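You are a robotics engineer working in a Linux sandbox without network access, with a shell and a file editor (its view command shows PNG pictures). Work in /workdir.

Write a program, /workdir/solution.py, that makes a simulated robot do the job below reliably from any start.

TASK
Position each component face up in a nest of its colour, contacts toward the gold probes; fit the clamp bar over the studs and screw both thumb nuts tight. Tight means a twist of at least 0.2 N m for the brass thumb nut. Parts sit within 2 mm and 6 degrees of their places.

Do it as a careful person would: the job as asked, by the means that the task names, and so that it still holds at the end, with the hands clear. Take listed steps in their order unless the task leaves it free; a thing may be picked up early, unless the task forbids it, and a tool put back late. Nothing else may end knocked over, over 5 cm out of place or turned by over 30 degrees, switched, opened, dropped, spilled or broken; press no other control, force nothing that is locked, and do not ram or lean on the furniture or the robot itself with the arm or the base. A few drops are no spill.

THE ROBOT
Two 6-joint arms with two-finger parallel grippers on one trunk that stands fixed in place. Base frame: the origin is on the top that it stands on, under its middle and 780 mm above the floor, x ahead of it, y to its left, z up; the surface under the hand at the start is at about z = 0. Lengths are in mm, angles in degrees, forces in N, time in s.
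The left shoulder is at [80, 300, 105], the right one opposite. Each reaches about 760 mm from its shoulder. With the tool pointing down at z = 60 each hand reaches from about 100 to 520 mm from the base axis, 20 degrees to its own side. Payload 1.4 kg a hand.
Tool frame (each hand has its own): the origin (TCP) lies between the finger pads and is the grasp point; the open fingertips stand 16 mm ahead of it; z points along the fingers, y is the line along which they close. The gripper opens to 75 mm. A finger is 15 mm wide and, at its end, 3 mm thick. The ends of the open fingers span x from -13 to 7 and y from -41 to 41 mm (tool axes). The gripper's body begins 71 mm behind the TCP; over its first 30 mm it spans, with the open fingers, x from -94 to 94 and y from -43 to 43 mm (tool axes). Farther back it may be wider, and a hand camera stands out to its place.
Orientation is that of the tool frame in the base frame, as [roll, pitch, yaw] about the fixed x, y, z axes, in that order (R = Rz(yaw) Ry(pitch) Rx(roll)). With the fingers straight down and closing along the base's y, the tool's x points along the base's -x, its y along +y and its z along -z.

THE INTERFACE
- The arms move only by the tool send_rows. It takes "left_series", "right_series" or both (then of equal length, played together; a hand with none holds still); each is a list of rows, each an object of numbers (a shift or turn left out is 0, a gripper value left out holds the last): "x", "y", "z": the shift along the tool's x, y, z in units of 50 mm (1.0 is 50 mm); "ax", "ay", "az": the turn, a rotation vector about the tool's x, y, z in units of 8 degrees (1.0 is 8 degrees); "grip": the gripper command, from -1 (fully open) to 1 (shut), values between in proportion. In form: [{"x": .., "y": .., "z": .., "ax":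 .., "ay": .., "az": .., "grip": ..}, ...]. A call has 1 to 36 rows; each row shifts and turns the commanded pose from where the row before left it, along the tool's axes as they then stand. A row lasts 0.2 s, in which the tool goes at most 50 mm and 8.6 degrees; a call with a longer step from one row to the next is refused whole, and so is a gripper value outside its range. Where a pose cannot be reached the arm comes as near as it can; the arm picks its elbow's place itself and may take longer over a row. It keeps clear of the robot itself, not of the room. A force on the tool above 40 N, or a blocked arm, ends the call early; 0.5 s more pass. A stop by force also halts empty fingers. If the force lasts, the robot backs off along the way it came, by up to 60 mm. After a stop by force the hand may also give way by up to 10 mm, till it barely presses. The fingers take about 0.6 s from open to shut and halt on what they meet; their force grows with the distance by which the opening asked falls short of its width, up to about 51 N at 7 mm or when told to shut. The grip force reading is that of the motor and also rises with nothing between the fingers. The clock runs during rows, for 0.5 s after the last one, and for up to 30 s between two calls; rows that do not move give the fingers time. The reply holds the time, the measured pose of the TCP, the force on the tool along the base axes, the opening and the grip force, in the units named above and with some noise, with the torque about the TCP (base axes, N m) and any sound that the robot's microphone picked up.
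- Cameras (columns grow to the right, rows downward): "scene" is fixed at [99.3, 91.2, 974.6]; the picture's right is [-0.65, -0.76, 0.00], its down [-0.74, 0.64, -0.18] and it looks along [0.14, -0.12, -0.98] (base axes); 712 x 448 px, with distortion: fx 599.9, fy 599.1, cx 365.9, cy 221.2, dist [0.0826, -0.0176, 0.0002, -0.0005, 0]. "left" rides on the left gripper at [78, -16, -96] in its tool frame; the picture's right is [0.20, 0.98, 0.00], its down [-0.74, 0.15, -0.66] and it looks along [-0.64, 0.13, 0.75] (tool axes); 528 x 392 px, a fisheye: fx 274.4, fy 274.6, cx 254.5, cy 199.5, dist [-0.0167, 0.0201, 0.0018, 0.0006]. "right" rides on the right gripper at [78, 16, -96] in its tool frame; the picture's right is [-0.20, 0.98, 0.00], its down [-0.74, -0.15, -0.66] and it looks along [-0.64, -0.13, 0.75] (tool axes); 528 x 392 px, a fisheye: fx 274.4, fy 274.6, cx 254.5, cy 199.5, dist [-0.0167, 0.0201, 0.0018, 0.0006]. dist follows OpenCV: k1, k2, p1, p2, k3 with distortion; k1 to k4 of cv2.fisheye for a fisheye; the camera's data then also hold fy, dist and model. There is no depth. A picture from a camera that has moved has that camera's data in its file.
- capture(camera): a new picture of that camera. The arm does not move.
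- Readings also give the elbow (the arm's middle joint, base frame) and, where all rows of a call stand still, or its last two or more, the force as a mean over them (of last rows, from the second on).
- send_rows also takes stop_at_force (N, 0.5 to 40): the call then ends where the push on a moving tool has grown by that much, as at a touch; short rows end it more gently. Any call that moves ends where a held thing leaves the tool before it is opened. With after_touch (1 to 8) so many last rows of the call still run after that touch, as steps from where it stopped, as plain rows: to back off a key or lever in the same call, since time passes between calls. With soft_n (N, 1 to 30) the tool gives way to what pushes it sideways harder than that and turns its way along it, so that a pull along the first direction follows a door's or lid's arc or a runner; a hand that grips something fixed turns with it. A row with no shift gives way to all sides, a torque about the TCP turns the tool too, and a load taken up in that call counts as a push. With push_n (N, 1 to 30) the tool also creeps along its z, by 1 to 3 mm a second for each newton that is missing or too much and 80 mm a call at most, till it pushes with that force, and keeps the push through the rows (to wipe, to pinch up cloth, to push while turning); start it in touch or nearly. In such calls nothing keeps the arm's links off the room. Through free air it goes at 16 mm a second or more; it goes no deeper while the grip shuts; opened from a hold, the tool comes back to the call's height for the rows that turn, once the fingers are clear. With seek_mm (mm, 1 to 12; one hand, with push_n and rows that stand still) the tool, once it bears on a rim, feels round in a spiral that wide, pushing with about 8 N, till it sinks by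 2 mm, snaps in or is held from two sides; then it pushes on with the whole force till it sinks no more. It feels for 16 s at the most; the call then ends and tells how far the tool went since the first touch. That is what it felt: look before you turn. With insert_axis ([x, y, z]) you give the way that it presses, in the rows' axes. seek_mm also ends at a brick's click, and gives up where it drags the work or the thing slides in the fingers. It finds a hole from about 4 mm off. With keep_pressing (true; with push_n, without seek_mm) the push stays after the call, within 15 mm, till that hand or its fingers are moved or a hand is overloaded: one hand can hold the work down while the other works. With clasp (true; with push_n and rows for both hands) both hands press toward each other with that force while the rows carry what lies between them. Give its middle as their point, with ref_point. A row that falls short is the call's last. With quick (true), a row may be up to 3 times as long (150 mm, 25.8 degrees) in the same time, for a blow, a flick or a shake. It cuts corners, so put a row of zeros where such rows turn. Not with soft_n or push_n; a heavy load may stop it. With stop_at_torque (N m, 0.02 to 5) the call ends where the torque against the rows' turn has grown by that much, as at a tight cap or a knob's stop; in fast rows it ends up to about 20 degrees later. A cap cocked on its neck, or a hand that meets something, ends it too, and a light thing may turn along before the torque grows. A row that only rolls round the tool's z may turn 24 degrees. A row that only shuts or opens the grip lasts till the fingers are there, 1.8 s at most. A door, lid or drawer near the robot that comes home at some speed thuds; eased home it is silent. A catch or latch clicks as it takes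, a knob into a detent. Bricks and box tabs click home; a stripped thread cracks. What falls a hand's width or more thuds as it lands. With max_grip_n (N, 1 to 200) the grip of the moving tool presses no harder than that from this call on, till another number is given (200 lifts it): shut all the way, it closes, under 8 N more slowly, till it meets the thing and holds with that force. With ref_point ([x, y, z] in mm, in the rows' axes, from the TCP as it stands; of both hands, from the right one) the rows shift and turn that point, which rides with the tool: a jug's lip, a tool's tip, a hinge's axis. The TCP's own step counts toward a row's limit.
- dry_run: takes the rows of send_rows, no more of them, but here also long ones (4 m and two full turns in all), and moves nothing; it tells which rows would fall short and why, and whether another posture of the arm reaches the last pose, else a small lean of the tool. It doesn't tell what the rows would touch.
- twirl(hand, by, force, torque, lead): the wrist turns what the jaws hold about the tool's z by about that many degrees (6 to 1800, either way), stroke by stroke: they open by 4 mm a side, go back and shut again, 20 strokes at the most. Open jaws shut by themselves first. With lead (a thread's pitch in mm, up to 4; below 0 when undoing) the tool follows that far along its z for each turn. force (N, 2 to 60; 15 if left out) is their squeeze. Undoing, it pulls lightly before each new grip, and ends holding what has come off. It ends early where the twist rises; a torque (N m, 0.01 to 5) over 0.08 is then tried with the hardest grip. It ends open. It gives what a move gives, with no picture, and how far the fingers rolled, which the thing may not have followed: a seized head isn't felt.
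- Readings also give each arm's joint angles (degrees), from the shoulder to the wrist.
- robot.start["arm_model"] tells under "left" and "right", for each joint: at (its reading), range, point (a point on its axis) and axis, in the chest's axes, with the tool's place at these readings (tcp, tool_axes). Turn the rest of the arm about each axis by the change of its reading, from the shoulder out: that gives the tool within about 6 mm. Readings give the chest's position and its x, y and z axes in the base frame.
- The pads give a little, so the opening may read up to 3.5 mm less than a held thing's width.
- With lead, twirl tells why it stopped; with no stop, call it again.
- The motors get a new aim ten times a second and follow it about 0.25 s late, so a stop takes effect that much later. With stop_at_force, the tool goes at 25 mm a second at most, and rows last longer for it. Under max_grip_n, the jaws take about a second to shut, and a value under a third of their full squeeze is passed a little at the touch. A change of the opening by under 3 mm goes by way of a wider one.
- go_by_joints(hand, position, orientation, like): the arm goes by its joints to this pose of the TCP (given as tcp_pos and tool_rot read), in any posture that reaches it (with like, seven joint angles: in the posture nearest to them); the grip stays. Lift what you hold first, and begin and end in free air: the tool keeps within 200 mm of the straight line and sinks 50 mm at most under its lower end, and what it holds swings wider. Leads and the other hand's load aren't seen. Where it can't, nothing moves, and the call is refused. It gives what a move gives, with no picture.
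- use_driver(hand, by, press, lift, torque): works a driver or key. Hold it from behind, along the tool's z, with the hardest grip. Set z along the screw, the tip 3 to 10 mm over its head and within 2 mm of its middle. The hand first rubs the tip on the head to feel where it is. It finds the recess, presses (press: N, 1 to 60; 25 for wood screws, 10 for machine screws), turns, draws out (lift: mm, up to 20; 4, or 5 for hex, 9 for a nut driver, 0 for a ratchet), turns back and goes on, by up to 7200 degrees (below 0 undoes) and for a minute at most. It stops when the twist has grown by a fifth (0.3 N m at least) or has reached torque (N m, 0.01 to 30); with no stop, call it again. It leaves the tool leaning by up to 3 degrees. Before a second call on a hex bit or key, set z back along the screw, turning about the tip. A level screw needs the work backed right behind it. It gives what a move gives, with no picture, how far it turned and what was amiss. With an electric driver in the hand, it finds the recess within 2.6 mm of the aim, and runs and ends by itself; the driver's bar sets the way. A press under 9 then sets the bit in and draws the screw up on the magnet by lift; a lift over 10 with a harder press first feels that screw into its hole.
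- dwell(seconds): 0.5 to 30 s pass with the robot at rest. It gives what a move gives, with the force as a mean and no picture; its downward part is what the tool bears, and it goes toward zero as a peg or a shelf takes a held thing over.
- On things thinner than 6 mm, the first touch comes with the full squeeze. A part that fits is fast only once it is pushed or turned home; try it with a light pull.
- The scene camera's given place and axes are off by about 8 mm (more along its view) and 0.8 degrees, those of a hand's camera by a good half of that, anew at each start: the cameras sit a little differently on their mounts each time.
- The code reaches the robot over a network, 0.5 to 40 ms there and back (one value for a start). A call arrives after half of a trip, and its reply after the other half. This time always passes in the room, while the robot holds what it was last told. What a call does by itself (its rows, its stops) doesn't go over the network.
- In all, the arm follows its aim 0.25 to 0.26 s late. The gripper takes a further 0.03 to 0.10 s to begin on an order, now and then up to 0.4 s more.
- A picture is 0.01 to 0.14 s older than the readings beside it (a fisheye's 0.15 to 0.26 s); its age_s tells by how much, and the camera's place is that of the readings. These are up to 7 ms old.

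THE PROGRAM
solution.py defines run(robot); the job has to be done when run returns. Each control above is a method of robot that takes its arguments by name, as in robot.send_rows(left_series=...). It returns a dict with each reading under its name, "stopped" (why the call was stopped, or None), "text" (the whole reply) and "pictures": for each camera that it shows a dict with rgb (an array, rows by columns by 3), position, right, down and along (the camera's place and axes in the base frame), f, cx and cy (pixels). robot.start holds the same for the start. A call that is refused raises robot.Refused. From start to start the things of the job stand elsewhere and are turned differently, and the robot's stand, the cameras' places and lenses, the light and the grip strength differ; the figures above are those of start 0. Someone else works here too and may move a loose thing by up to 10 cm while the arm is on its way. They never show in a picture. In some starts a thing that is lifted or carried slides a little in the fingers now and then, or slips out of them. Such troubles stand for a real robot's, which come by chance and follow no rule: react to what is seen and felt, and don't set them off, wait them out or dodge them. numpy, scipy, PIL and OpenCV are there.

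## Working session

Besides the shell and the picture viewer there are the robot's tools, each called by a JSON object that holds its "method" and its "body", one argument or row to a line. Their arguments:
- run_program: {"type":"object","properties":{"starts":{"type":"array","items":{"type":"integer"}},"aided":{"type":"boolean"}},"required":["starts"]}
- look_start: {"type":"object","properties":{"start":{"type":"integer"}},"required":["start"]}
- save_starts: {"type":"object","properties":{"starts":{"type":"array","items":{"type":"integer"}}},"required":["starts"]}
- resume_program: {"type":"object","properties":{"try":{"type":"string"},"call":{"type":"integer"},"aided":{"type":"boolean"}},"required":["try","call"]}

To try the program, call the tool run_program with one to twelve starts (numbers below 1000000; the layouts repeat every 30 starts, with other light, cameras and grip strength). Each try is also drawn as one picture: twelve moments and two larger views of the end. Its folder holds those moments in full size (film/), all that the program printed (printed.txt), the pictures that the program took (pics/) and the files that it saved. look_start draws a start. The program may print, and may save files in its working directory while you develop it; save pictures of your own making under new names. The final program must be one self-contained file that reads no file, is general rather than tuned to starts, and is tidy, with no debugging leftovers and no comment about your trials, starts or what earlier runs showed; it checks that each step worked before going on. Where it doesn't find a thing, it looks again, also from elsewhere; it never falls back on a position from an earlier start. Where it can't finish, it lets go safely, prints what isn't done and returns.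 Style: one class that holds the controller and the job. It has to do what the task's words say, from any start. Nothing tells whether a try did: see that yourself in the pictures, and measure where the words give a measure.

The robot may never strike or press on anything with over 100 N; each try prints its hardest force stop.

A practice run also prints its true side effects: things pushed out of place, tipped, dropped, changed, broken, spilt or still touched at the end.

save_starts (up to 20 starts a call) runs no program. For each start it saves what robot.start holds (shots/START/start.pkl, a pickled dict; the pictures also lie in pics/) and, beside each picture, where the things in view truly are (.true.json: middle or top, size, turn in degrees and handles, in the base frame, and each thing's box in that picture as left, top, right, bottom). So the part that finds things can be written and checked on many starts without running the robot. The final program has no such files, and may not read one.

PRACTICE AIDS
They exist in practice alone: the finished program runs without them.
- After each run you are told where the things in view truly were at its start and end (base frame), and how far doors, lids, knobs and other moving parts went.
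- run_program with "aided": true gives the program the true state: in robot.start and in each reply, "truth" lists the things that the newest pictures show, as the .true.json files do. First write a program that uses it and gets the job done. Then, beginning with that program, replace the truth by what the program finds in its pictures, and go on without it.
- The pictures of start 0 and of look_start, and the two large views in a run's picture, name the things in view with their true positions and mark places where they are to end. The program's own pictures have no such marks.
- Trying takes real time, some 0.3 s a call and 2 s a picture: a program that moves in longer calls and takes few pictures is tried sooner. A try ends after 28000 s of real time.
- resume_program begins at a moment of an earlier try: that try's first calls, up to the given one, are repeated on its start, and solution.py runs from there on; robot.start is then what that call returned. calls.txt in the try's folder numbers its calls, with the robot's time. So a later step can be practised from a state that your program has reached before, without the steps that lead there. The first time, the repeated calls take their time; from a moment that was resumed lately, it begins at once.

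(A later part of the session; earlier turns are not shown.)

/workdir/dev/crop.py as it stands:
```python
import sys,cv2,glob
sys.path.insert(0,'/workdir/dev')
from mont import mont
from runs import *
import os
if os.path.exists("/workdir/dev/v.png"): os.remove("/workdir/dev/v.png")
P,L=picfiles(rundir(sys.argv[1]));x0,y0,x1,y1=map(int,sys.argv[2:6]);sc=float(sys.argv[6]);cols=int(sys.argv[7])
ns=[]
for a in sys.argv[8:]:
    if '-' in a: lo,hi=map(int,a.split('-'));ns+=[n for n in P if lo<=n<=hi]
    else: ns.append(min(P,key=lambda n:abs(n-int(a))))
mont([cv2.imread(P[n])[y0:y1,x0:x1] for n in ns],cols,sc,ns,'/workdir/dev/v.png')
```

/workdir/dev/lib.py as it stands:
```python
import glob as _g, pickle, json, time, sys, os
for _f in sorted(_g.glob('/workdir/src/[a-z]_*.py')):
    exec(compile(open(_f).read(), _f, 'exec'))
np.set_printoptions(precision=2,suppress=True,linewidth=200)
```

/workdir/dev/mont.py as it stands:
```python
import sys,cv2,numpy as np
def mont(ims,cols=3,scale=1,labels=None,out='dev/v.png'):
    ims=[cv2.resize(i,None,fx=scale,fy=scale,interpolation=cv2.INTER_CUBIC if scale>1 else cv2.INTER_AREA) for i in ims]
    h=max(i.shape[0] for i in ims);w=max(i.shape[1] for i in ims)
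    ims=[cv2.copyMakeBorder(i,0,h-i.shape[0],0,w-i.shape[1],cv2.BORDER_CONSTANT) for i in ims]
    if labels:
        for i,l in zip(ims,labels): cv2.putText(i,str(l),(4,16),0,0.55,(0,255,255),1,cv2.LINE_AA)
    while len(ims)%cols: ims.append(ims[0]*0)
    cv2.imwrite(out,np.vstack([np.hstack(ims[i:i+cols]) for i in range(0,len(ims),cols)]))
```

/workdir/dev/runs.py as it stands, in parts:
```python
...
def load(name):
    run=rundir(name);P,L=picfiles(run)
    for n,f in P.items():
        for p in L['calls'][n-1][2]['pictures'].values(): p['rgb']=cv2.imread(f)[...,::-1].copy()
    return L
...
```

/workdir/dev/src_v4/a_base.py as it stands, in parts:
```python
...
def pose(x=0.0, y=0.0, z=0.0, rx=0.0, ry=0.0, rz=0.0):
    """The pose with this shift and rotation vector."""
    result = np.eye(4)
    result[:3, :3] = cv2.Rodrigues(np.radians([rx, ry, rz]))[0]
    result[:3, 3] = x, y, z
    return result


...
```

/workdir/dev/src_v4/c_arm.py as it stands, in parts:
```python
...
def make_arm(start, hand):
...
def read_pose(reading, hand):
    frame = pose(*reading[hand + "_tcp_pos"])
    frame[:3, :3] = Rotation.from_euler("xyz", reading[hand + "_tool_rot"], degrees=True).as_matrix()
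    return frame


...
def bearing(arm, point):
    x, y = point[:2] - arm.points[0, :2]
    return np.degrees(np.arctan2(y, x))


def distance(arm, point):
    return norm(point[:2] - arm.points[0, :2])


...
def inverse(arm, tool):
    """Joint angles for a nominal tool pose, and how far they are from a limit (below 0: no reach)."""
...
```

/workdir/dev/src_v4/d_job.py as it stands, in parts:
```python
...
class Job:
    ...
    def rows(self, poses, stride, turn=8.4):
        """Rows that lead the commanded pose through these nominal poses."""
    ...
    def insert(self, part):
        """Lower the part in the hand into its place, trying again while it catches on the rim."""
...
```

```bash
cd /workdir; cat > dev/jl.py <<'EOF'
import sys;sys.path.insert(0,'/workdir/dev')
from lib import *
def series(run):
    L=pickle.load(open(f'/workdir/runs/{run}/log.pkl','rb'))
    arms={h:make_arm(L['start'],h) for h in('left','right')}
    cmd={h:read_pose(L['start'],h) for h in arms};out=[]
    for i,(m,kw,r) in enumerate(L['calls']):
        if not isinstance(r,dict): continue
        way=[]
        if m=='go_by_joints':
            h=kw['hand'];cmd[h]=read_pose({h+'_tcp_pos':kw['position'],h+'_tool_rot':kw['orientation']},h)
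        elif m=='send_rows':
            h='left' if 'left_series' in kw else 'right'
            for row in kw[h+'_series']: cmd[h]=cmd[h]@pose(*np.array([row.get(k,0) for k in('x','y','z','ax','ay','az')])*[50,50,50,8,8,8]);way.append(cmd[h])
            if r['stopped']: cmd[h]=read_pose(r,h)
        else: continue
        out.append(Record(n=i+1,m=m,h=h,arm=arms[h],cmd=cmd[h],way=way,now=read_pose(r,h),r=r,kw=kw))
    return out
if __name__=='__main__':
    lo,hi=map(int,sys.argv[2:4]);pq=pc=None
    for s in series(sys.argv[1]):
        if lo<=s.n<=hi:
            c,q=inverse(s.arm,s.cmd)[0],inverse(s.arm,s.now)[0]
            if pq is not None: print(s.n,s.m[:2],'%2d'%len(s.way),'dc',c-pc,'dq',q-pq,'lag',c-q,'xyz',(s.cmd-s.now)[:3,3].round(1))
            pq,pc=q,c
EOF
python3 dev/jl.py 023_start15 302 356
```

```text
303 se  6 dc [  0.28  -5.4  -13.42  18.94   0.06   0.25] dq [ -0.07  -5.14 -12.94  18.53   0.03  -0.06] lag [ 0.08  0.06 -0.1  -0.35 -0.03  0.07] xyz [ 1.3 -1.5  0.1]
304 se 11 dc [ 14.19  50.95 -67.8   13.7   -0.02  -9.62] dq [ 14.17  50.83 -68.01  13.34   0.03  -9.23] lag [ 0.1   0.17  0.11  0.01 -0.09 -0.31] xyz [-1.1 -0.  -1.7]
306 se  3 dc [ 0.23  2.95  3.14 -3.23  0.34  0.27] dq [ 0.26  2.89  2.67 -2.77  0.27  0.05] lag [ 0.07  0.23  0.59 -0.45 -0.02 -0.09] xyz [-0.9  0.2 -4.2]
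308 se  2 dc [ 0.18  0.31  1.53 -1.4   0.03  0.03] dq [-0.    0.46  1.36 -1.47 -0.1  -0.2 ] lag [ 0.25  0.09  0.76 -0.38  0.11  0.14] xyz [-2.3  0.2 -3.9]
310 se  2 dc [ 0.15 -0.46  1.04 -0.6   0.05  0.3 ] dq [ 0.26  0.11  0.83 -0.28  0.16  0.17] lag [ 0.14 -0.48  0.97 -0.7  -0.01  0.26] xyz [-1.3 -0.3 -0.6]
311 se  2 dc [-0.11 -0.59  0.7  -0.79 -0.11  0.12] dq [-0.08 -0.57  1.21 -1.22 -0.1   0.01] lag [ 0.1  -0.5   0.46 -0.27 -0.02  0.37] xyz [-0.9 -0.5  1.7]
312 se  3 dc [-0.04 -0.01  1.21 -1.3  -0.02  0.11] dq [-0.01 -0.08  0.68 -0.88  0.03  0.29] lag [ 0.07 -0.43  0.99 -0.69 -0.07  0.19] xyz [-1.1  0.1 -1. ]
313 se 15 dc [ 0.43 -0.88  1.57 -0.68  0.01  0.43] dq [ 0.4  -1.1   1.85 -0.96 -0.05  0.1 ] lag [ 0.09 -0.21  0.72 -0.41 -0.01  0.52] xyz [-1.3  0.1 -1.5]
314 se 15 dc [-0.85  1.8  -3.21  1.4  -0.03 -0.85] dq [-0.54  1.75 -2.95  1.48 -0.04 -0.54] lag [-0.21 -0.16  0.45 -0.48  0.    0.21] xyz [ 1.6  0.5 -0.8]
316 se  3 dc [ 4.68 -9.24 11.15 -7.93 11.32  3.31] dq [ 4.08 -9.12 11.29 -8.13 10.78  3.03] lag [ 0.39 -0.28  0.31 -0.29  0.54  0.48] xyz [-1.1 -1.2  0.7]
318 se  2 dc [ 0.32 -0.26  0.99 -1.36  0.52  0.42] dq [ 0.54 -0.18  0.83 -1.13  0.88  0.93] lag [ 0.16 -0.36  0.47 -0.52  0.19 -0.02] xyz [-0.4 -0.7  0.5]
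320 se  2 dc [-0.17  0.06  0.55 -0.66 -0.27 -0.17] dq [-0.11 -0.06  0.89 -0.94 -0.2  -0.04] lag [ 0.11 -0.24  0.13 -0.23  0.11 -0.15] xyz [-0.1 -0.6  1.2]
321 se  2 dc [-0.06  0.14  0.07 -0.15 -0.07 -0.13] dq [ 0.15 -0.09  0.36 -0.36  0.06 -0.17] lag [-0.1  -0.01 -0.16 -0.02 -0.01 -0.12] xyz [ 1.  -0.2  0.8]
322 se  4 dc [-0.21  0.39  1.18 -1.42 -0.13  0.03] dq [-0.2  -0.02  0.81 -1.17 -0.02 -0.08] lag [-0.1   0.4   0.22 -0.28 -0.12 -0.01] xyz [ 0.2  0.4 -3.9]
323 se 15 dc [ 0.47 -0.64  1.07 -0.33  0.07  0.48] dq [ 0.2  -0.36  1.07 -0.79  0.19  0.18] lag [ 0.17  0.11  0.22  0.18 -0.25  0.29] xyz [-2.8  0.2 -1.9]
324 se 15 dc [-0.94  1.3  -2.19  0.69 -0.14 -0.95] dq [-0.59  0.85 -1.76  0.66 -0.56 -1.29] lag [-0.18  0.56 -0.21  0.21  0.18  0.63] xyz [ 1.3  1.  -3.3]
326 se  2 dc [ 0.36 -1.   -1.52  2.83  0.1   0.7 ] dq [ 0.1  -0.1  -1.05  2.62  0.09  1.06] lag [ 0.08 -0.35 -0.67  0.42  0.19  0.27] xyz [ 0.7 -1.5  5.5]
328 se  2 dc [-0.   -0.02 -0.45 -0.15  0.15  0.18] dq [-0.01 -0.15 -1.    0.25  0.08  0.39] lag [ 0.09 -0.22 -0.12  0.02  0.25  0.06] xyz [ 0.4 -0.5  2.2]
330 se  2 dc [-0.09  0.16  1.21 -1.15 -0.01 -0.16] dq [-0.06 -0.09  1.6  -1.52 -0.01 -0.06] lag [ 0.07  0.03 -0.51  0.4   0.26 -0.05] xyz [ 0.5 -0.3  2. ]
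331 se  2 dc [-0.02  0.28  0.02 -0.06  0.   -0.1 ] dq [-0.05  0.03 -0.01  0.07  0.07  0.07] lag [ 0.09  0.29 -0.49  0.27  0.19 -0.22] xyz [ 0.3 -0.5  0.1]
332 se  4 dc [ 0.02  0.4   1.5  -1.76 -0.06 -0.18] dq [ 0.06  0.22  1.16 -1.39 -0.   -0.43] lag [ 0.05  0.47 -0.14 -0.1   0.13  0.04] xyz [ 0.3 -0.5 -2.8]
333 se 15 dc [ 0.47 -0.65  1.1  -0.35  0.07  0.47] dq [ 0.33 -0.48  0.8  -0.43  0.04  0.1 ] lag [ 0.19  0.3   0.16 -0.01  0.16  0.4 ] xyz [-1.4 -0.  -2.9]
334 se 15 dc [-0.93  1.32 -2.23  0.71 -0.13 -0.94] dq [-0.68  1.2  -1.94  0.52 -0.04 -0.8 ] lag [-0.06  0.42 -0.13  0.18  0.07  0.26] xyz [ 0.2  0.7 -2.6]
336 se  2 dc [ 0.38 -1.37 -1.19  2.67 -0.05  0.87] dq [ 0.21 -0.59 -0.97  2.82 -0.21  0.84] lag [ 0.11 -0.35 -0.35  0.04  0.22  0.29] xyz [ 0.8 -1.7  4.2]
338 se  2 dc [ 0.32 -0.5   0.6  -0.85  0.2   0.43] dq [ 0.31 -0.23 -0.15 -0.16  0.21  0.68] lag [ 0.12 -0.62  0.41 -0.65  0.21  0.04] xyz [ 0.5 -1.4  2.8]
340 se  2 dc [ 0.01 -0.06  1.12 -1.19  0.05 -0.21] dq [ 0.02 -0.13  0.87 -1.31 -0.03  0.  ] lag [ 0.11 -0.55  0.66 -0.52  0.29 -0.17] xyz [-0.1  0.3  1.2]
341 se  2 dc [-0.01  0.1   0.66 -0.32  0.08 -0.21] dq [ 0.05 -0.5   1.84 -1.31  0.15 -0.34] lag [ 0.05  0.04 -0.52  0.47  0.22 -0.05] xyz [ 0.4 -0.1  2. ]
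342 se  3 dc [-0.07  0.75  0.3  -0.64 -0.07  0.12] dq [-0.11  0.46 -0.05 -0.18  0.04  0.04] lag [ 0.09  0.34 -0.17  0.01  0.12  0.04] xyz [-0.1 -0.6 -1.7]
343 se 15 dc [ 0.47 -0.64  1.08 -0.34  0.07  0.48] dq [ 0.5  -0.43  0.63 -0.46  0.56  0.04] lag [ 0.07  0.12  0.28  0.13 -0.37  0.47] xyz [-2.5  0.4 -2.2]
344 se 15 dc [-0.94  1.3  -2.19  0.69 -0.13 -0.95] dq [-0.87  1.18 -1.79  0.62 -0.6  -0.94] lag [ 0.    0.24 -0.12  0.2   0.1   0.46] xyz [-0.1  0.3 -1.3]
346 se  2 dc [ 0.16 -0.92 -1.58  2.62 -0.22  0.43] dq [ 0.21 -0.48 -1.12  2.51 -0.09  0.77] lag [-0.04 -0.2  -0.57  0.31 -0.02  0.13] xyz [ 1.  -1.1  4. ]
348 se  2 dc [ 0.11 -0.26  0.12 -0.49  0.02  0.04] dq [-0.09 -0.09 -0.33  0.13 -0.08  0.05] lag [ 0.15 -0.37 -0.13 -0.31  0.08  0.12] xyz [ 0.4 -2.4  3.4]
350 se  2 dc [ 0.08  0.12  0.83 -1.1   0.02  0.05] dq [ 0.1  -0.03  0.24 -0.99  0.06 -0.06] lag [ 0.14 -0.22  0.46 -0.42  0.05  0.23] xyz [-0.8 -0.6 -0.4]
351 se  2 dc [-0.02  0.19  0.98 -0.54 -0.04  0.12] dq [-0.01 -0.05  1.76 -1.21 -0.    0.1 ] lag [ 0.13  0.02 -0.32  0.25  0.01  0.25] xyz [-0.6 -1.   1.3]
352 se  3 dc [-0.01  0.39  0.7  -0.97 -0.03  0.01] dq [ 0.03  0.02  0.44 -0.8   0.    0.05] lag [ 0.08  0.39 -0.07  0.08 -0.02  0.21] xyz [-0.8 -0.2 -2.6]
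353 se 15 dc [ 0.47 -0.64  1.08 -0.34  0.07  0.48] dq [ 0.45 -0.54  1.   -0.55  0.43  0.32] lag [ 0.11  0.28  0.01  0.29 -0.39  0.36] xyz [-2.5 -0.1 -2.2]
354 se 15 dc [-0.94  1.3  -2.19  0.69 -0.13 -0.95] dq [-0.8   1.31 -2.21  0.8  -0.58 -1.28] lag [-0.04  0.28  0.03  0.18  0.05  0.69] xyz [-0.3  0.7 -2.3]
356 se  5 dc [  0.04  -0.06 -11.03  10.59  -0.05  -0.69] dq [  0.02  -0.01 -10.    10.37   0.01  -0.01] lag [-0.02  0.24 -0.99  0.4  -0.01  0.01] xyz [ 1.2 -1.6  2.7]
```

```bash
cd /workdir; W=130 dev/lg 023_start15 380 500 'cand\|lookout\|settle\|guesses\|plan\|bins' | awk '/in hand/ {h=$0; next} /fixture/ {f=$0; next} {if (h!="" && /at \[/ && substr(h,1,5)==substr($0,1,5)) {print h; print f}; print}'
```

```text
[381 502]   width 23.4 22.8
[384 507]   AIM 0.4
[387 513]     at [ 0.51 -0.35  8.91 -0.    0.25  0.08] [6.23 1.04] [0.9, -0.5, -0.4]
[389 516]     at [0.93 0.49 6.1  0.22 0.19 0.13] [4.85 1.48] [0.0, -0.3, -0.5]
[390 517]     at [-0.02  1.11  0.31  0.42  0.19  0.13] [0.18 1.16] [-1.7, 2.6, -1.5]
[391 518]     at [ 0.52  0.6   0.08  0.01  0.   -0.17] [0.57 0.61] [2.8, -4.3, 1.5]
[394 525]    in hand [-0.3  -0.29  0.68 -1.23 -1.26 -0.74] [-0.15 -0.01  0.21 -0.   -0.    0.01] 0.878 0.876 23.4
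[394 525]    fixture [ 0.1  -0.38 -0.28 -0.13  0.04  0.25] 0.97 174
[394 525]     at [ 7.28 -0.8   0.97 -0.44 -0.39 -0.68] [ 7.92 -0.66] [1.0, -2.8, 2.1]
[394 525]   AIM 0.4
[397 531]     at [-0.06 -0.81 10.09  0.07  0.05 -0.02] [6.46 0.77] [0.2, 0.2, -0.1]
[399 534]     at [ 0.05 -0.75  8.11 -0.35 -0.28  0.24] [5.34 0.49] [1.4, -2.2, 0.9]
[400 535]     at [ 0.03 -0.01  7.11 -0.25 -0.28  0.24] [4.68 1.09] [-0.9, 1.9, -0.5]
[401 536]     at [ 0.31 -0.19  0.04 -0.06 -0.08 -0.05] [ 0.33 -0.18] [0.0, 1.5, -0.7]
[404 543]    in hand [-1.59 -0.31 -0.57 -1.45  8.52  0.18] [-1.59 -0.31 -0.57 -1.45  8.52  0.18] 0.866 0.866 23.4
[404 543]    fixture [ 0.18 -0.57 -0.58 -0.14  0.08  0.21] 0.96 172
[404 543]     at [ 1.35 -2.6   0.25 -1.67  8.64 -0.52] [ 1.51 -2.57] [0.2, -1.0, 1.8]
[404 543]   AIM 1.4
[407 549]     at [ 1.71  0.36 10.16 -0.06 -0.28 -0.17] [10.63  2.33] [-0.9, 4.1, -1.2]
[409 552]     at [ 1.93 -0.58  8.22 -0.41 -0.15 -0.12] [9.1  0.99] [-1.1, -0.3, 0.3]
[410 552]     at [ 1.63 -0.44  7.63 -0.3  -0.16  0.3 ] [8.28 1.08] [-0.6, -0.1, -0.6]
[411 554]     at [ 1.    0.24 -0.57 -0.2  -0.16  0.11] [0.5  0.13] [1.4, 0.0, 3.1]
[414 561]    in hand [ 0.82  0.01  1.5   0.23 -9.96 -0.45] [-0.3  -0.08  0.36  0.   -0.   -0.06] 0.873 0.85 23.4
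[414 561]    fixture [ 0.08 -1.12 -0.03 -0.25 -0.04  0.34] 0.97 167
[414 561]     at [ 2.19 -0.77  0.53  0.55 -0.28 -1.23] [ 2.66 -0.67] [0.8, -0.6, 1.7]
[414 561]   AIM -0.6
[417 566]     at [-0.24 -0.86 12.23 -0.07 -0.34 -0.04] [10.51  1.59] [0.6, -1.0, 0.8]
[419 569]     at [-1.01  0.16  6.28 -0.12 -0.07  0.17] [4.45 1.43] [0.5, -2.4, 0.1]
[420 570]     at [-0.93  0.04  4.98 -0.22 -0.06  0.06] [3.39 1.03] [0.2, -1.0, -1.0]
[421 571]     at [-1.19 -1.04  1.86 -0.32 -0.26  0.04] [ 0.43 -0.67] [0.5, 0.3, 0.7]
[424 578]    in hand [ 1.34  0.01  0.74 -0.25 -9.27 -0.73] [-0.13 -0.07  0.16 -0.   -0.   -0.06] 0.892 0.875 23.4
[424 578]    fixture [ 0.33 -0.97  0.1  -0.27  0.06  0.32] 0.97 169
[424 578]     at [ 4.17 -2.26  1.15 -0.81 -0.11 -0.66] [ 5.17 -2.05] [1.7, -2.6, 2.9]
[424 578]   AIM 0.4
[427 584]     at [ 0.79 -0.87 13.25 -0.28 -0.22 -0.02] [12.35  1.77] [-0.4, 0.5, -1.0]
[429 586]     at [ 0.55 -0.57  7.29 -0.16 -0.25 -0.03] [6.93 0.91] [0.7, -0.5, -0.4]
[430 587]     at [ 1.53  0.76  5.71 -0.06  0.05  0.09] [6.47 1.93] [-3.1, 5.4, -2.0]
[431 589]     at [ 0.39 -0.91  0.99 -0.16 -0.25 -0.03] [ 1.25 -0.71] [0.8, -0.8, 3.6]
[434 596]    in hand [ 1.45  0.01  0.57 -0.64 -9.16 -0.8 ] [-0.17 -0.02  0.13 -0.   -0.   -0.02] 0.887 0.875 23.4
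[434 596]    fixture [-0.04 -0.61  0.01 -0.27 -0.03  0.29] 0.96 167
[434 596]     at [ 1.24 -0.84  1.39  0.29 -0.15 -0.91] [ 2.46 -0.57] [-0.2, 0.6, 1.4]
[434 596] TROUBLE seating a red component it does not go into its place
[438 606] scene [284.67 -15.62   0.     0.     0.    85.96]
[438 606]    SYNC [-0.01 -3.64 -0.05  0.28  0.4  -0.24]
[440 606]   spot [130. 140.   0.   0.   0.   0.]
[443 613]   blocked 0.0
[447 618] FIT red component
[448 620]    SYNC [-1.41 -1.17 -3.47  0.24 -0.08 -0.19]
[453 623]   chosen ('l', 0, 0, 0, 0, 32, 0.0, (58, 0.0), 10, 42)
[455 627]   pick 20.0 [131.44 139.37  -1.76  -0.07  -1.98   1.4 ] 0.94 [ -0.38  -0.2  -73.77  -0.25   1.91   0.66]
[457 629]   pick 6.0 [130.48 140.36  -2.66   0.3   -1.5    0.83] 0.95 [ -3.56  -1.83 -22.65   0.49   1.37  -0.8 ]
[459 630]   pick 0.0 [129.98 140.98  -3.51  -0.81  -1.23   0.43] 0.95 [-1.09  0.52 -7.19 -0.7   1.31 -0.61]
[464 636]   width 23.4 21.6
[467 640]   AIM 0.4
[470 646]     at [ 0.    0.32 10.07  0.23  0.28  0.05] [6.46 1.91] [0.6, -0.6, 0.5]
[472 650]     at [ 0.39 -0.12  3.62  0.19  0.13 -0.08] [2.73 0.44] [0.9, -0.2, 0.3]
[473 651]     at [ 0.3   0.01  3.73  0.29  0.13 -0.08] [2.7 0.6] [1.2, -1.9, 0.0]
[474 652]     at [ 0.15 -0.02 -0.32 -0.31 -0.25  0.21] [-0.06 -0.06] [2.8, -2.1, 1.3]
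[477 659]    in hand [-0.09 -0.4   0.57 -2.   -0.53 -1.82] [ 0.1   0.13  0.17  0.   -0.   -0.19] 0.866 0.869 23.4
[477 659]    fixture [ 0.5  -0.71 -0.54 -0.08  0.01  0.29] 0.94 163
[477 659]     at [ 4.8   1.43  0.76 -0.24 -0.34 -0.19] [5.3  1.54] [-2.9, 2.3, 0.5]
[477 659]   AIM 0.4
[480 664]     at [ 0.67 -1.97 10.09 -0.36 -0.24 -0.03] [ 7.27 -0.44] [1.8, -2.2, -0.3]
[482 667]     at [-0.83  0.07  6.26  0.23  0.12 -0.04] [3.21 1.08] [0.9, -0.7, 0.3]
[483 668]     at [-0.15  0.34  5.95  0.14  0.13  0.06] [3.69 1.3 ] [0.3, 1.1, -0.5]
[484 670]     at [ 0.47 -0.59  0.21 -0.27 -0.16  0.05] [ 0.61 -0.56] [2.2, -2.4, 2.3]
[487 676]    in hand [-2.13 -0.42 -1.74 -1.85 14.54 -0.38] [-2.13 -0.42 -1.74 -1.85 14.54 -0.38] 0.872 0.872 23.4
[487 676]    fixture [ 0.04 -0.52 -0.26 -0.22  0.03  0.22] 0.99 178
[487 676]     at [ 0.   -2.1  -0.71 -2.55 14.47 -1.48] [-0.44 -2.19] [0.8, -1.2, 1.6]
[491 682]   check red component [ 0.44 -1.61  0.59 -4.96 -1.69  1.98] 0.91
[494 686]   check red component [ 0.08 -1.6   1.13 -5.34 -0.73  1.59] 0.96
[496 689]   check red component [-1.06 -1.6   2.73 -5.87 -0.24  1.98] 0.89
[496 689] TROUBLE seating a red component the red component does not sit in its place
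[496 689]    SYNC [-2.72  1.64 -0.08  0.07 -0.17 -0.53]
[500 696] scene None
[500 696] FIT red component
```

```bash
cd /workdir; python3 dev/crop.py 023_start15 200 110 340 220 3.0 4 384-434; echo
```

```text
(no output)
```

View /workdir/dev/v.png

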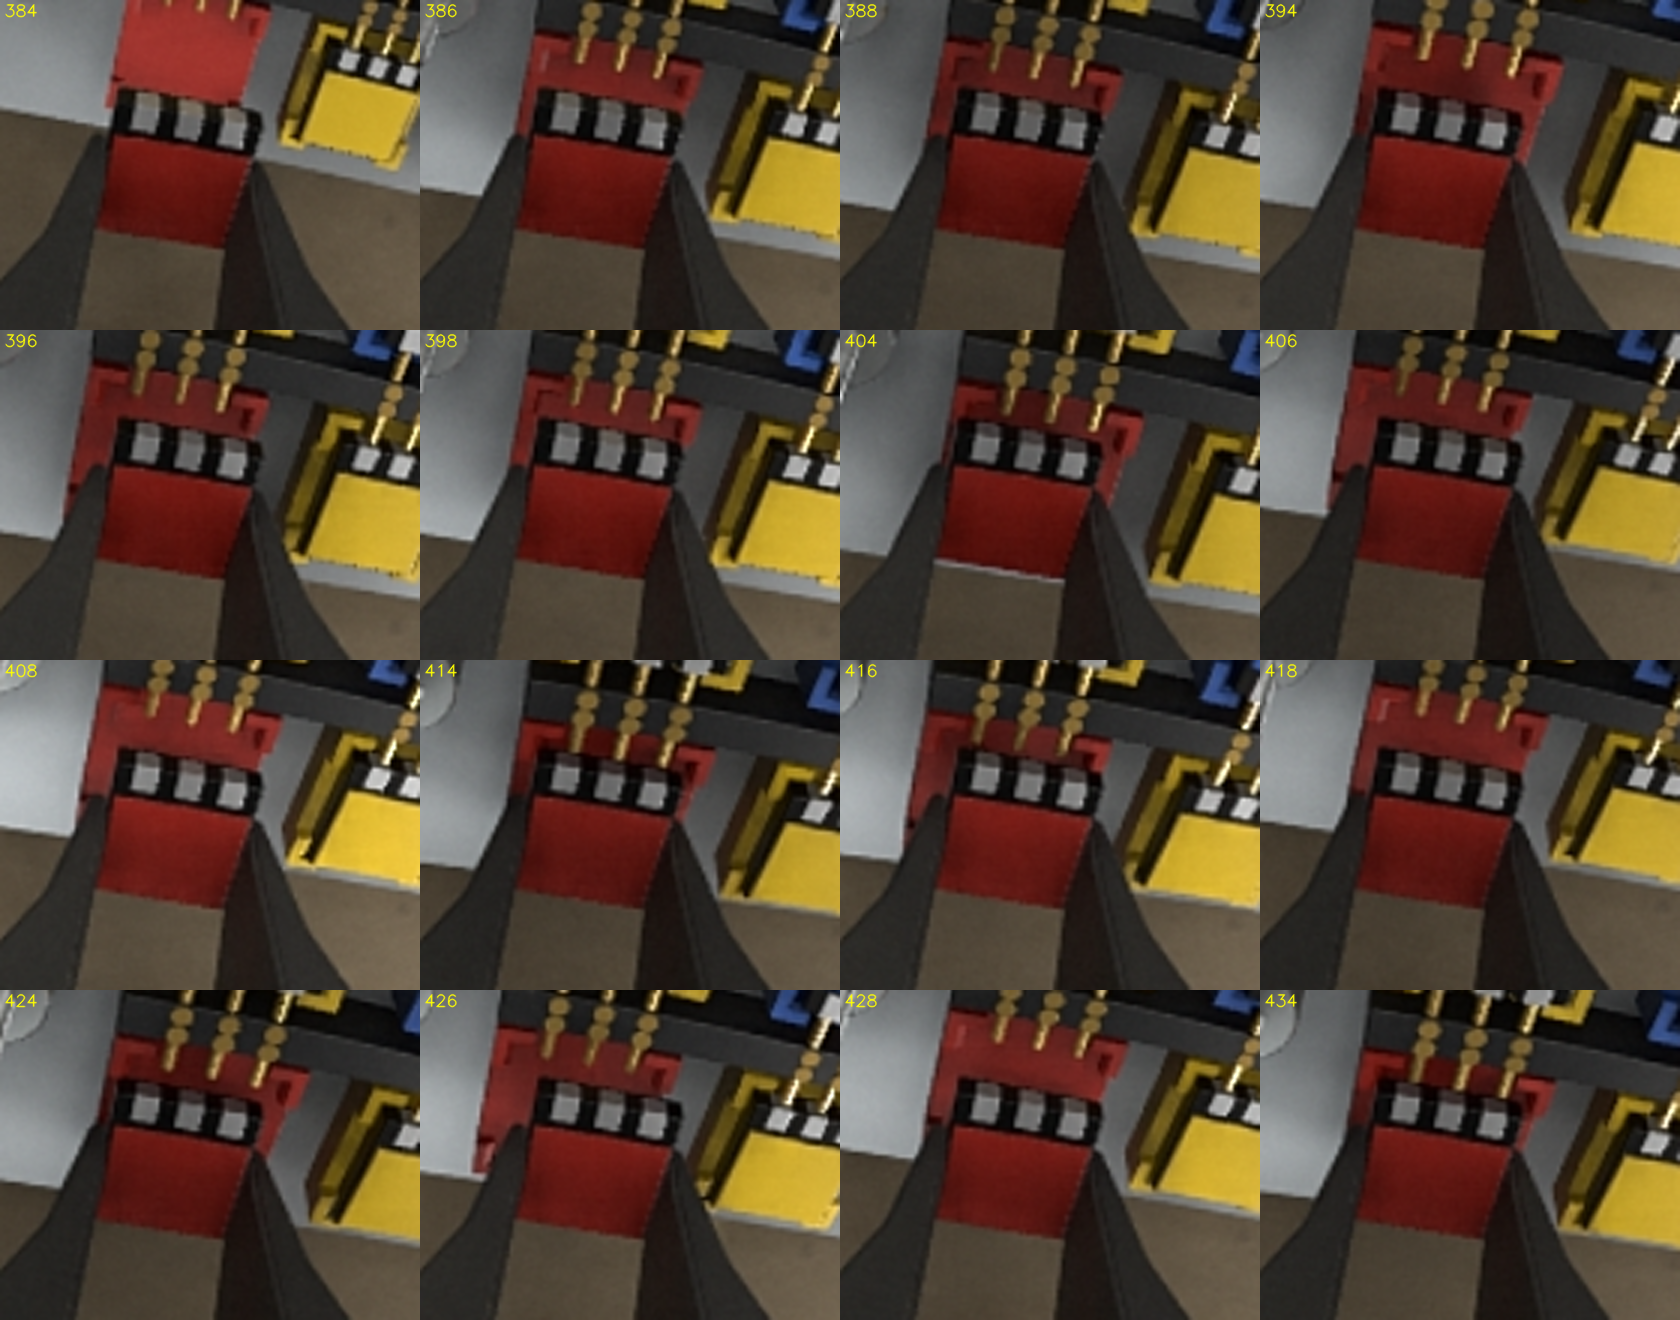

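```bash
cd /workdir; cat > dev/ins <<'EOF'
#!/bin/sh
# landing and after-jiggle lines
for d in "$@"; do echo "== $d"; awk '/FIT/ {k=$4; f=($4!="clamp" && $4!="thumb")} /chosen/ {g=$4 $5} !f {next} /in hand/ {h=$0; sub(/.*\] \[/,"",h); split(h,H," "); hn=$1} / at \[/ {s=$0; sub(/.*at \[ */,"",s); split(s,A,/[ \]]+/); if ($1==hn) printf "%s %s%s land %s %s %s -> %s %s %s t%d | ", $1,k,g,L[1],L[2],L[3],A[1],A[2],A[3],A[5]; for(i=1;i<4;i++)L[i]=A[i]} /check/ {s=$0; sub(/.*component \[ */,"",s); split(s,A,/[ \]]+/); printf "chk %.1f %.1f %.1f %d %d\n",A[1],A[2],A[3],A[4],A[5]} /TROUBLE/ {print "!!"}' /workdir/runs/$d/out.txt | tr -d "'(,[" | grep -v '^chk'; done
EOF
chmod +x dev/ins; dev/ins 023_start0 023_start18 023_start2 023_start10 | cut -c1-330; grep -l seek_mm runs/*/calls.txt; W=170 dev/lg 023_start7 30 52 'cand\|lookout\|settle\|guesses\|plan\|bins\|fixture'
```

```text
== 023_start0
49 redl180 land -1.12 0.26 -0.3 -> -3.67 -0.58 2.28 t0 | 59 redl180 land -0.16 -0.34 -0.64 -> -0.68 0.21 0.67 t0 | chk 0.4 0.5 0.2 0 0
90 bluel0 land 0.48 0.02 1.9 -> 0.43 -0.48 1.16 t1 | chk -0.3 -0.4 -0.3 0 0
120 bluel180 land -0.79 0.48 -0.44 -> -1.14 2.33 1.25 t0 | chk -1.3 2.5 -0.3 7 0
!!
186 bluel180 land -0.32 -0.17 -0.25 -> -0.33 0.18 0.41 t0 | chk 0.0 0.2 -0.4 0 0
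218 yellowl180 land -0.87 0.3 0.09 -> -5.75 -0.5 1.34 t0 | 228 yellowl180 land -1.04 0.32 0.4 -> -1.98 0.74 1.06 t0 | 238 yellowl180 land 1.56 -0.45 1.72 -> -2.49 -0.98 1.62 t0 | 248 yellowl180 land -0.87 0.02 -0.87 -> -0.1 0.25 -0.56 t0 | chk -0.6 0.2 -1.3 0 1
281 yellowl0 land 3.16 0.2 2.35 -> -0.36 -0.47 0.17 t0 | chk 0.2 -0.4 -0.2 0 -1
354 redr0 land 0.42 -1.08 2.08 -> 0.74 2.3 1.71 t1 | chk -1.6 -0.1 3.3 6 2
!!
393 redr180 land -0.53 -0.32 0.29 -> 0.38 -0.11 0.59 t0 | chk 0.1 0.2 0.1 0 0
== 023_start18
52 redl180 land -0.49 -1.5 1.41 -> -4.72 0.29 1.68 t0 | 62 redl180 land -0.07 -1.67 -0.02 -> -2.69 -2.78 1.14 t0 | 72 redl180 land 1.59 0.56 0.36 -> -2.29 0.2 1.88 t0 | 82 redl180 land -0.81 -0.43 -0.2 -> -1.53 -2.33 1.23 t0 | 92 redl180 land -0.28 -0.2 -0.94 -> -0.99 0.32 -0.52 t0 | chk -0.7 -0.1 -0.8 0 0
124 yellowl0 land 2.22 1.55 2.76 -> 8.72 -1.24 1.06 t0 | 134 yellowl0 land 0.66 0.85 0.16 -> 4.17 2.6 0.84 t0 | 144 yellowl0 land 1.62 1.02 0.41 -> 2.35 2.07 0.96 t0 | 154 yellowl0 land 0.54 0.7 -0.25 -> 2. 3.84 0.91 t0 | 164 yellowl0 land 0.29 -0.09 -0.44 -> 0.31 -0.29 -1.45 t1 | chk 0.1 -0.5 -0.2 -1 -2
219 yellowl180 land -0.52 0.03 0.2 -> -0.28 0.39 -0.81 t0 | chk 0.3 0.2 0.2 0 0
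251 bluel0 land 1.11 -0.24 -1.74 -> 0.41 -0.21 -1.38 t1 | chk 0.2 -0.4 -0.8 -2 -2
282 bluel180 land -0.24 -0.71 0.51 -> -4.37 0.44 1.23 t0 | 292 bluel180 land 0.3 1.15 1.03 -> -0.47 -0.25 -1.22 t0 | chk -0.5 -0.4 -1.2 0 1
348 redl0 land 1.1 0.65 1.32 -> 0.44 -0.31 -1.3 t0 | chk 0.2 -0.2 -0.9 -1 -2
== 023_start2
52 redl180 land 0.16 -0.86 -0.34 -> -0.78 0. -0.1 t-1 | chk -0.4 -0.4 -0.8 0 2
87 yellowl0 land 1.89 2.54 2.37 -> -0.41 0.15 -0.31 t1 | chk 0.5 0.2 -0.8 -1 -2
119 yellowl180 land 0.04 0.04 1.06 -> -0.34 -0.45 0.01 t0 | chk -0.5 -0.4 -0.9 1 2
177 bluel0 land 0.8 -0.38 1.35 -> 0.22 0.09 -0.92 t0 | chk 0.1 0.1 -0.7 0 -1
208 bluel180 land 0.37 -0.46 1.08 -> 0.57 -0.01 0.13 t-1 | chk -0.3 -0.1 -0.8 1 2
241 redl180 land 0.85 1.15 0.85 -> -1.38 -0. -0.97 t0 | chk -0.3 0.3 -0.2 0 0
== 023_start10
118 redl0 land 0.76 -0.69 1.65 -> 0.55 -0.23 -0.4 t1 | chk -0.8 0.2 0.5 2 0
152 yellowl180 land 0.62 0.37 0.29 -> -0.79 0.18 -0.45 t0 | chk 0.3 0.4 0.4 0 0
!!
!!
259 yellowl0 land 1.02 0.13 -1.06 -> 0.67 -0.47 -0.84 t0 | chk -0.1 0.1 -0.2 0 0
!!
!!
365 bluel0 land 1.28 0.46 -1.22 -> -0.4 -0.16 -0.78 t1 | chk -0.2 -0.5 -0.6 -2 -1
424 bluel0 land 0.21 -0.35 -0.08 -> 0.64 -0.24 -0.7 t0 | chk -1.1 -0.0 0.4 0 0
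458 redl0 land 0.1 0.32 0.27 -> 0.8 0.03 -1.46 t0 | chk -0.1 0.6 -0.5 1 -1
[32 38]   chosen ('l', 0, 0, 0, 0, 24, 0.02, (39, 0.13), 19, 41)
[34 42]   pick 20.0 [ 205.93  127.74    2.32   -1.12   -0.69 -148.85] 0.99 [ -1.     0.31 -70.37   0.36   0.9   -1.02]
[36 44]   pick 6.0 [ 205.85  126.61    2.21   -1.71   -0.95 -148.63] 0.99 [  0.14  -0.84 -21.41  -0.21   1.49   0.37]
[38 45]   pick 0.0 [ 204.49  126.68    2.99   -1.77   -0.23 -148.65] 0.98 [ 0.41  0.31 -4.79 -0.17  1.38  0.06]
[40 48]   width 23.4 20.3
[43 52]    in hand [-0.44  0.09  0.68 -0.32 -0.71  0.17] [-0.29  0.15  0.29 -0.   -0.01  0.1 ] 0.929 0.935 23.4
[43 52]   AIM 0.4
[45 53]    in hand [-0.63 -0.2   1.07 -0.38 -0.36  0.13] [-0.27 -0.07  0.39 -0.   -0.    0.14] 0.976 0.977 23.4
[46 54]     at [-0.17 -0.94  8.38 -0.12 -0.14  0.15] [5.25 0.2 ] [0.6, 0.5, -0.5]
[47 55] TROUBLE seating a red component it is not in the fingers
[48 57]    SYNC [-0.81 -0.2  -3.88 -0.5  -0.2   0.11]
[52 64] scene [ 210.5  -110.55    0.      0.      0.    -54.54]
[52 64] FIT red component
```

```bash
cd /workdir; cat > dev/t10.py <<'EOF'
from jl import *
import glob
for d in sorted(glob.glob('/workdir/runs/02[23]*')):
    run=os.path.basename(d);S=series(run);rows=[]
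    for s in S:
        if s.m=='send_rows' and s.h=='left' and s.now[2,3]>62 and not s.r['stopped'] and len(s.way)<12:
            b=bearing(s.arm,s.now[:3,3]);e=pose(rz=-b)[:3,:3]@(s.cmd-s.now)[:3,3]
            rows.append(np.r_[distance(s.arm,s.now[:3,3]),e])
    R=np.array(rows);print(run,end=' ')
    for lo,hi in((150,300),(300,400),(400,500)):
        q=R[(R[:,0]>lo)&(R[:,0]<hi),1:]
        if len(q)>4: print('| %d'%len(q),q.mean(0).round(1),q.std(0).round(1),end=' ')
    print()
EOF
cd dev; python3 t10.py; cd ..; python3 dev/crop.py 023_start2 150 20 400 200 4 2 44 79 111 170
```

```text
022_start3 | 121 [ 0.5 -0.3  0.7] [1.4 1.  1.6] | 8 [ 1.2 -0.3  2.8] [0.9 0.8 1.5] | 8 [ 0.8 -0.6  2.4] [1.2 0.5 2.7] 
022_start4 | 72 [0.3 0.8 1.1] [1.8 0.8 0.9] | 15 [0.5 0.8 1.1] [1.  1.  1.4] 
022_start6 | 53 [-0.5 -0.2  0.3] [1.  0.7 1.4] | 97 [-5.1 -1.3 -0.4] [8.3 2.8 2. ] 
023_start0 | 36 [0.4 0.3 0.9] [1.6 1.  1.4] | 86 [0.1 0.2 0.6] [1.1 1.2 1.8] | 61 [-0.6 -0.2  0.3] [1.5 0.8 1.4] 
023_start10 | 130 [0.3 0.1 0.5] [0.9 0.8 1.5] | 10 [ 0.7 -0.7  2.2] [0.6 0.5 1.8] 
023_start15 | 40 [ 0.4 -0.1  0.9] [1.1 0.9 1.5] | 85 [0.7 0.6 1. ] [0.8 1.3 2.1] | 34 [ 0.6 -0.1 -0. ] [0.9 1.1 2.2] 
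023_start18 | 22 [0.7 0.2 1.1] [1.7 0.9 1.6] | 75 [ 0.5 -0.4  0.7] [0.9 1.2 1.9] | 259 [0.2 1.7 0.7] [0.9 1.3 1.6] 
023_start2 | 81 [0.4 0.  0.4] [1.1 0.6 1.6] | 60 [ 0.3 -0.7  0.7] [0.7 1.1 1.8] 
023_start7 | 5 [-1.1  0.9  0.5] [1.6 0.7 0.6] | 9 [ 0.3 -0.2  0.3] [1.7 1.1 1.8] 
```

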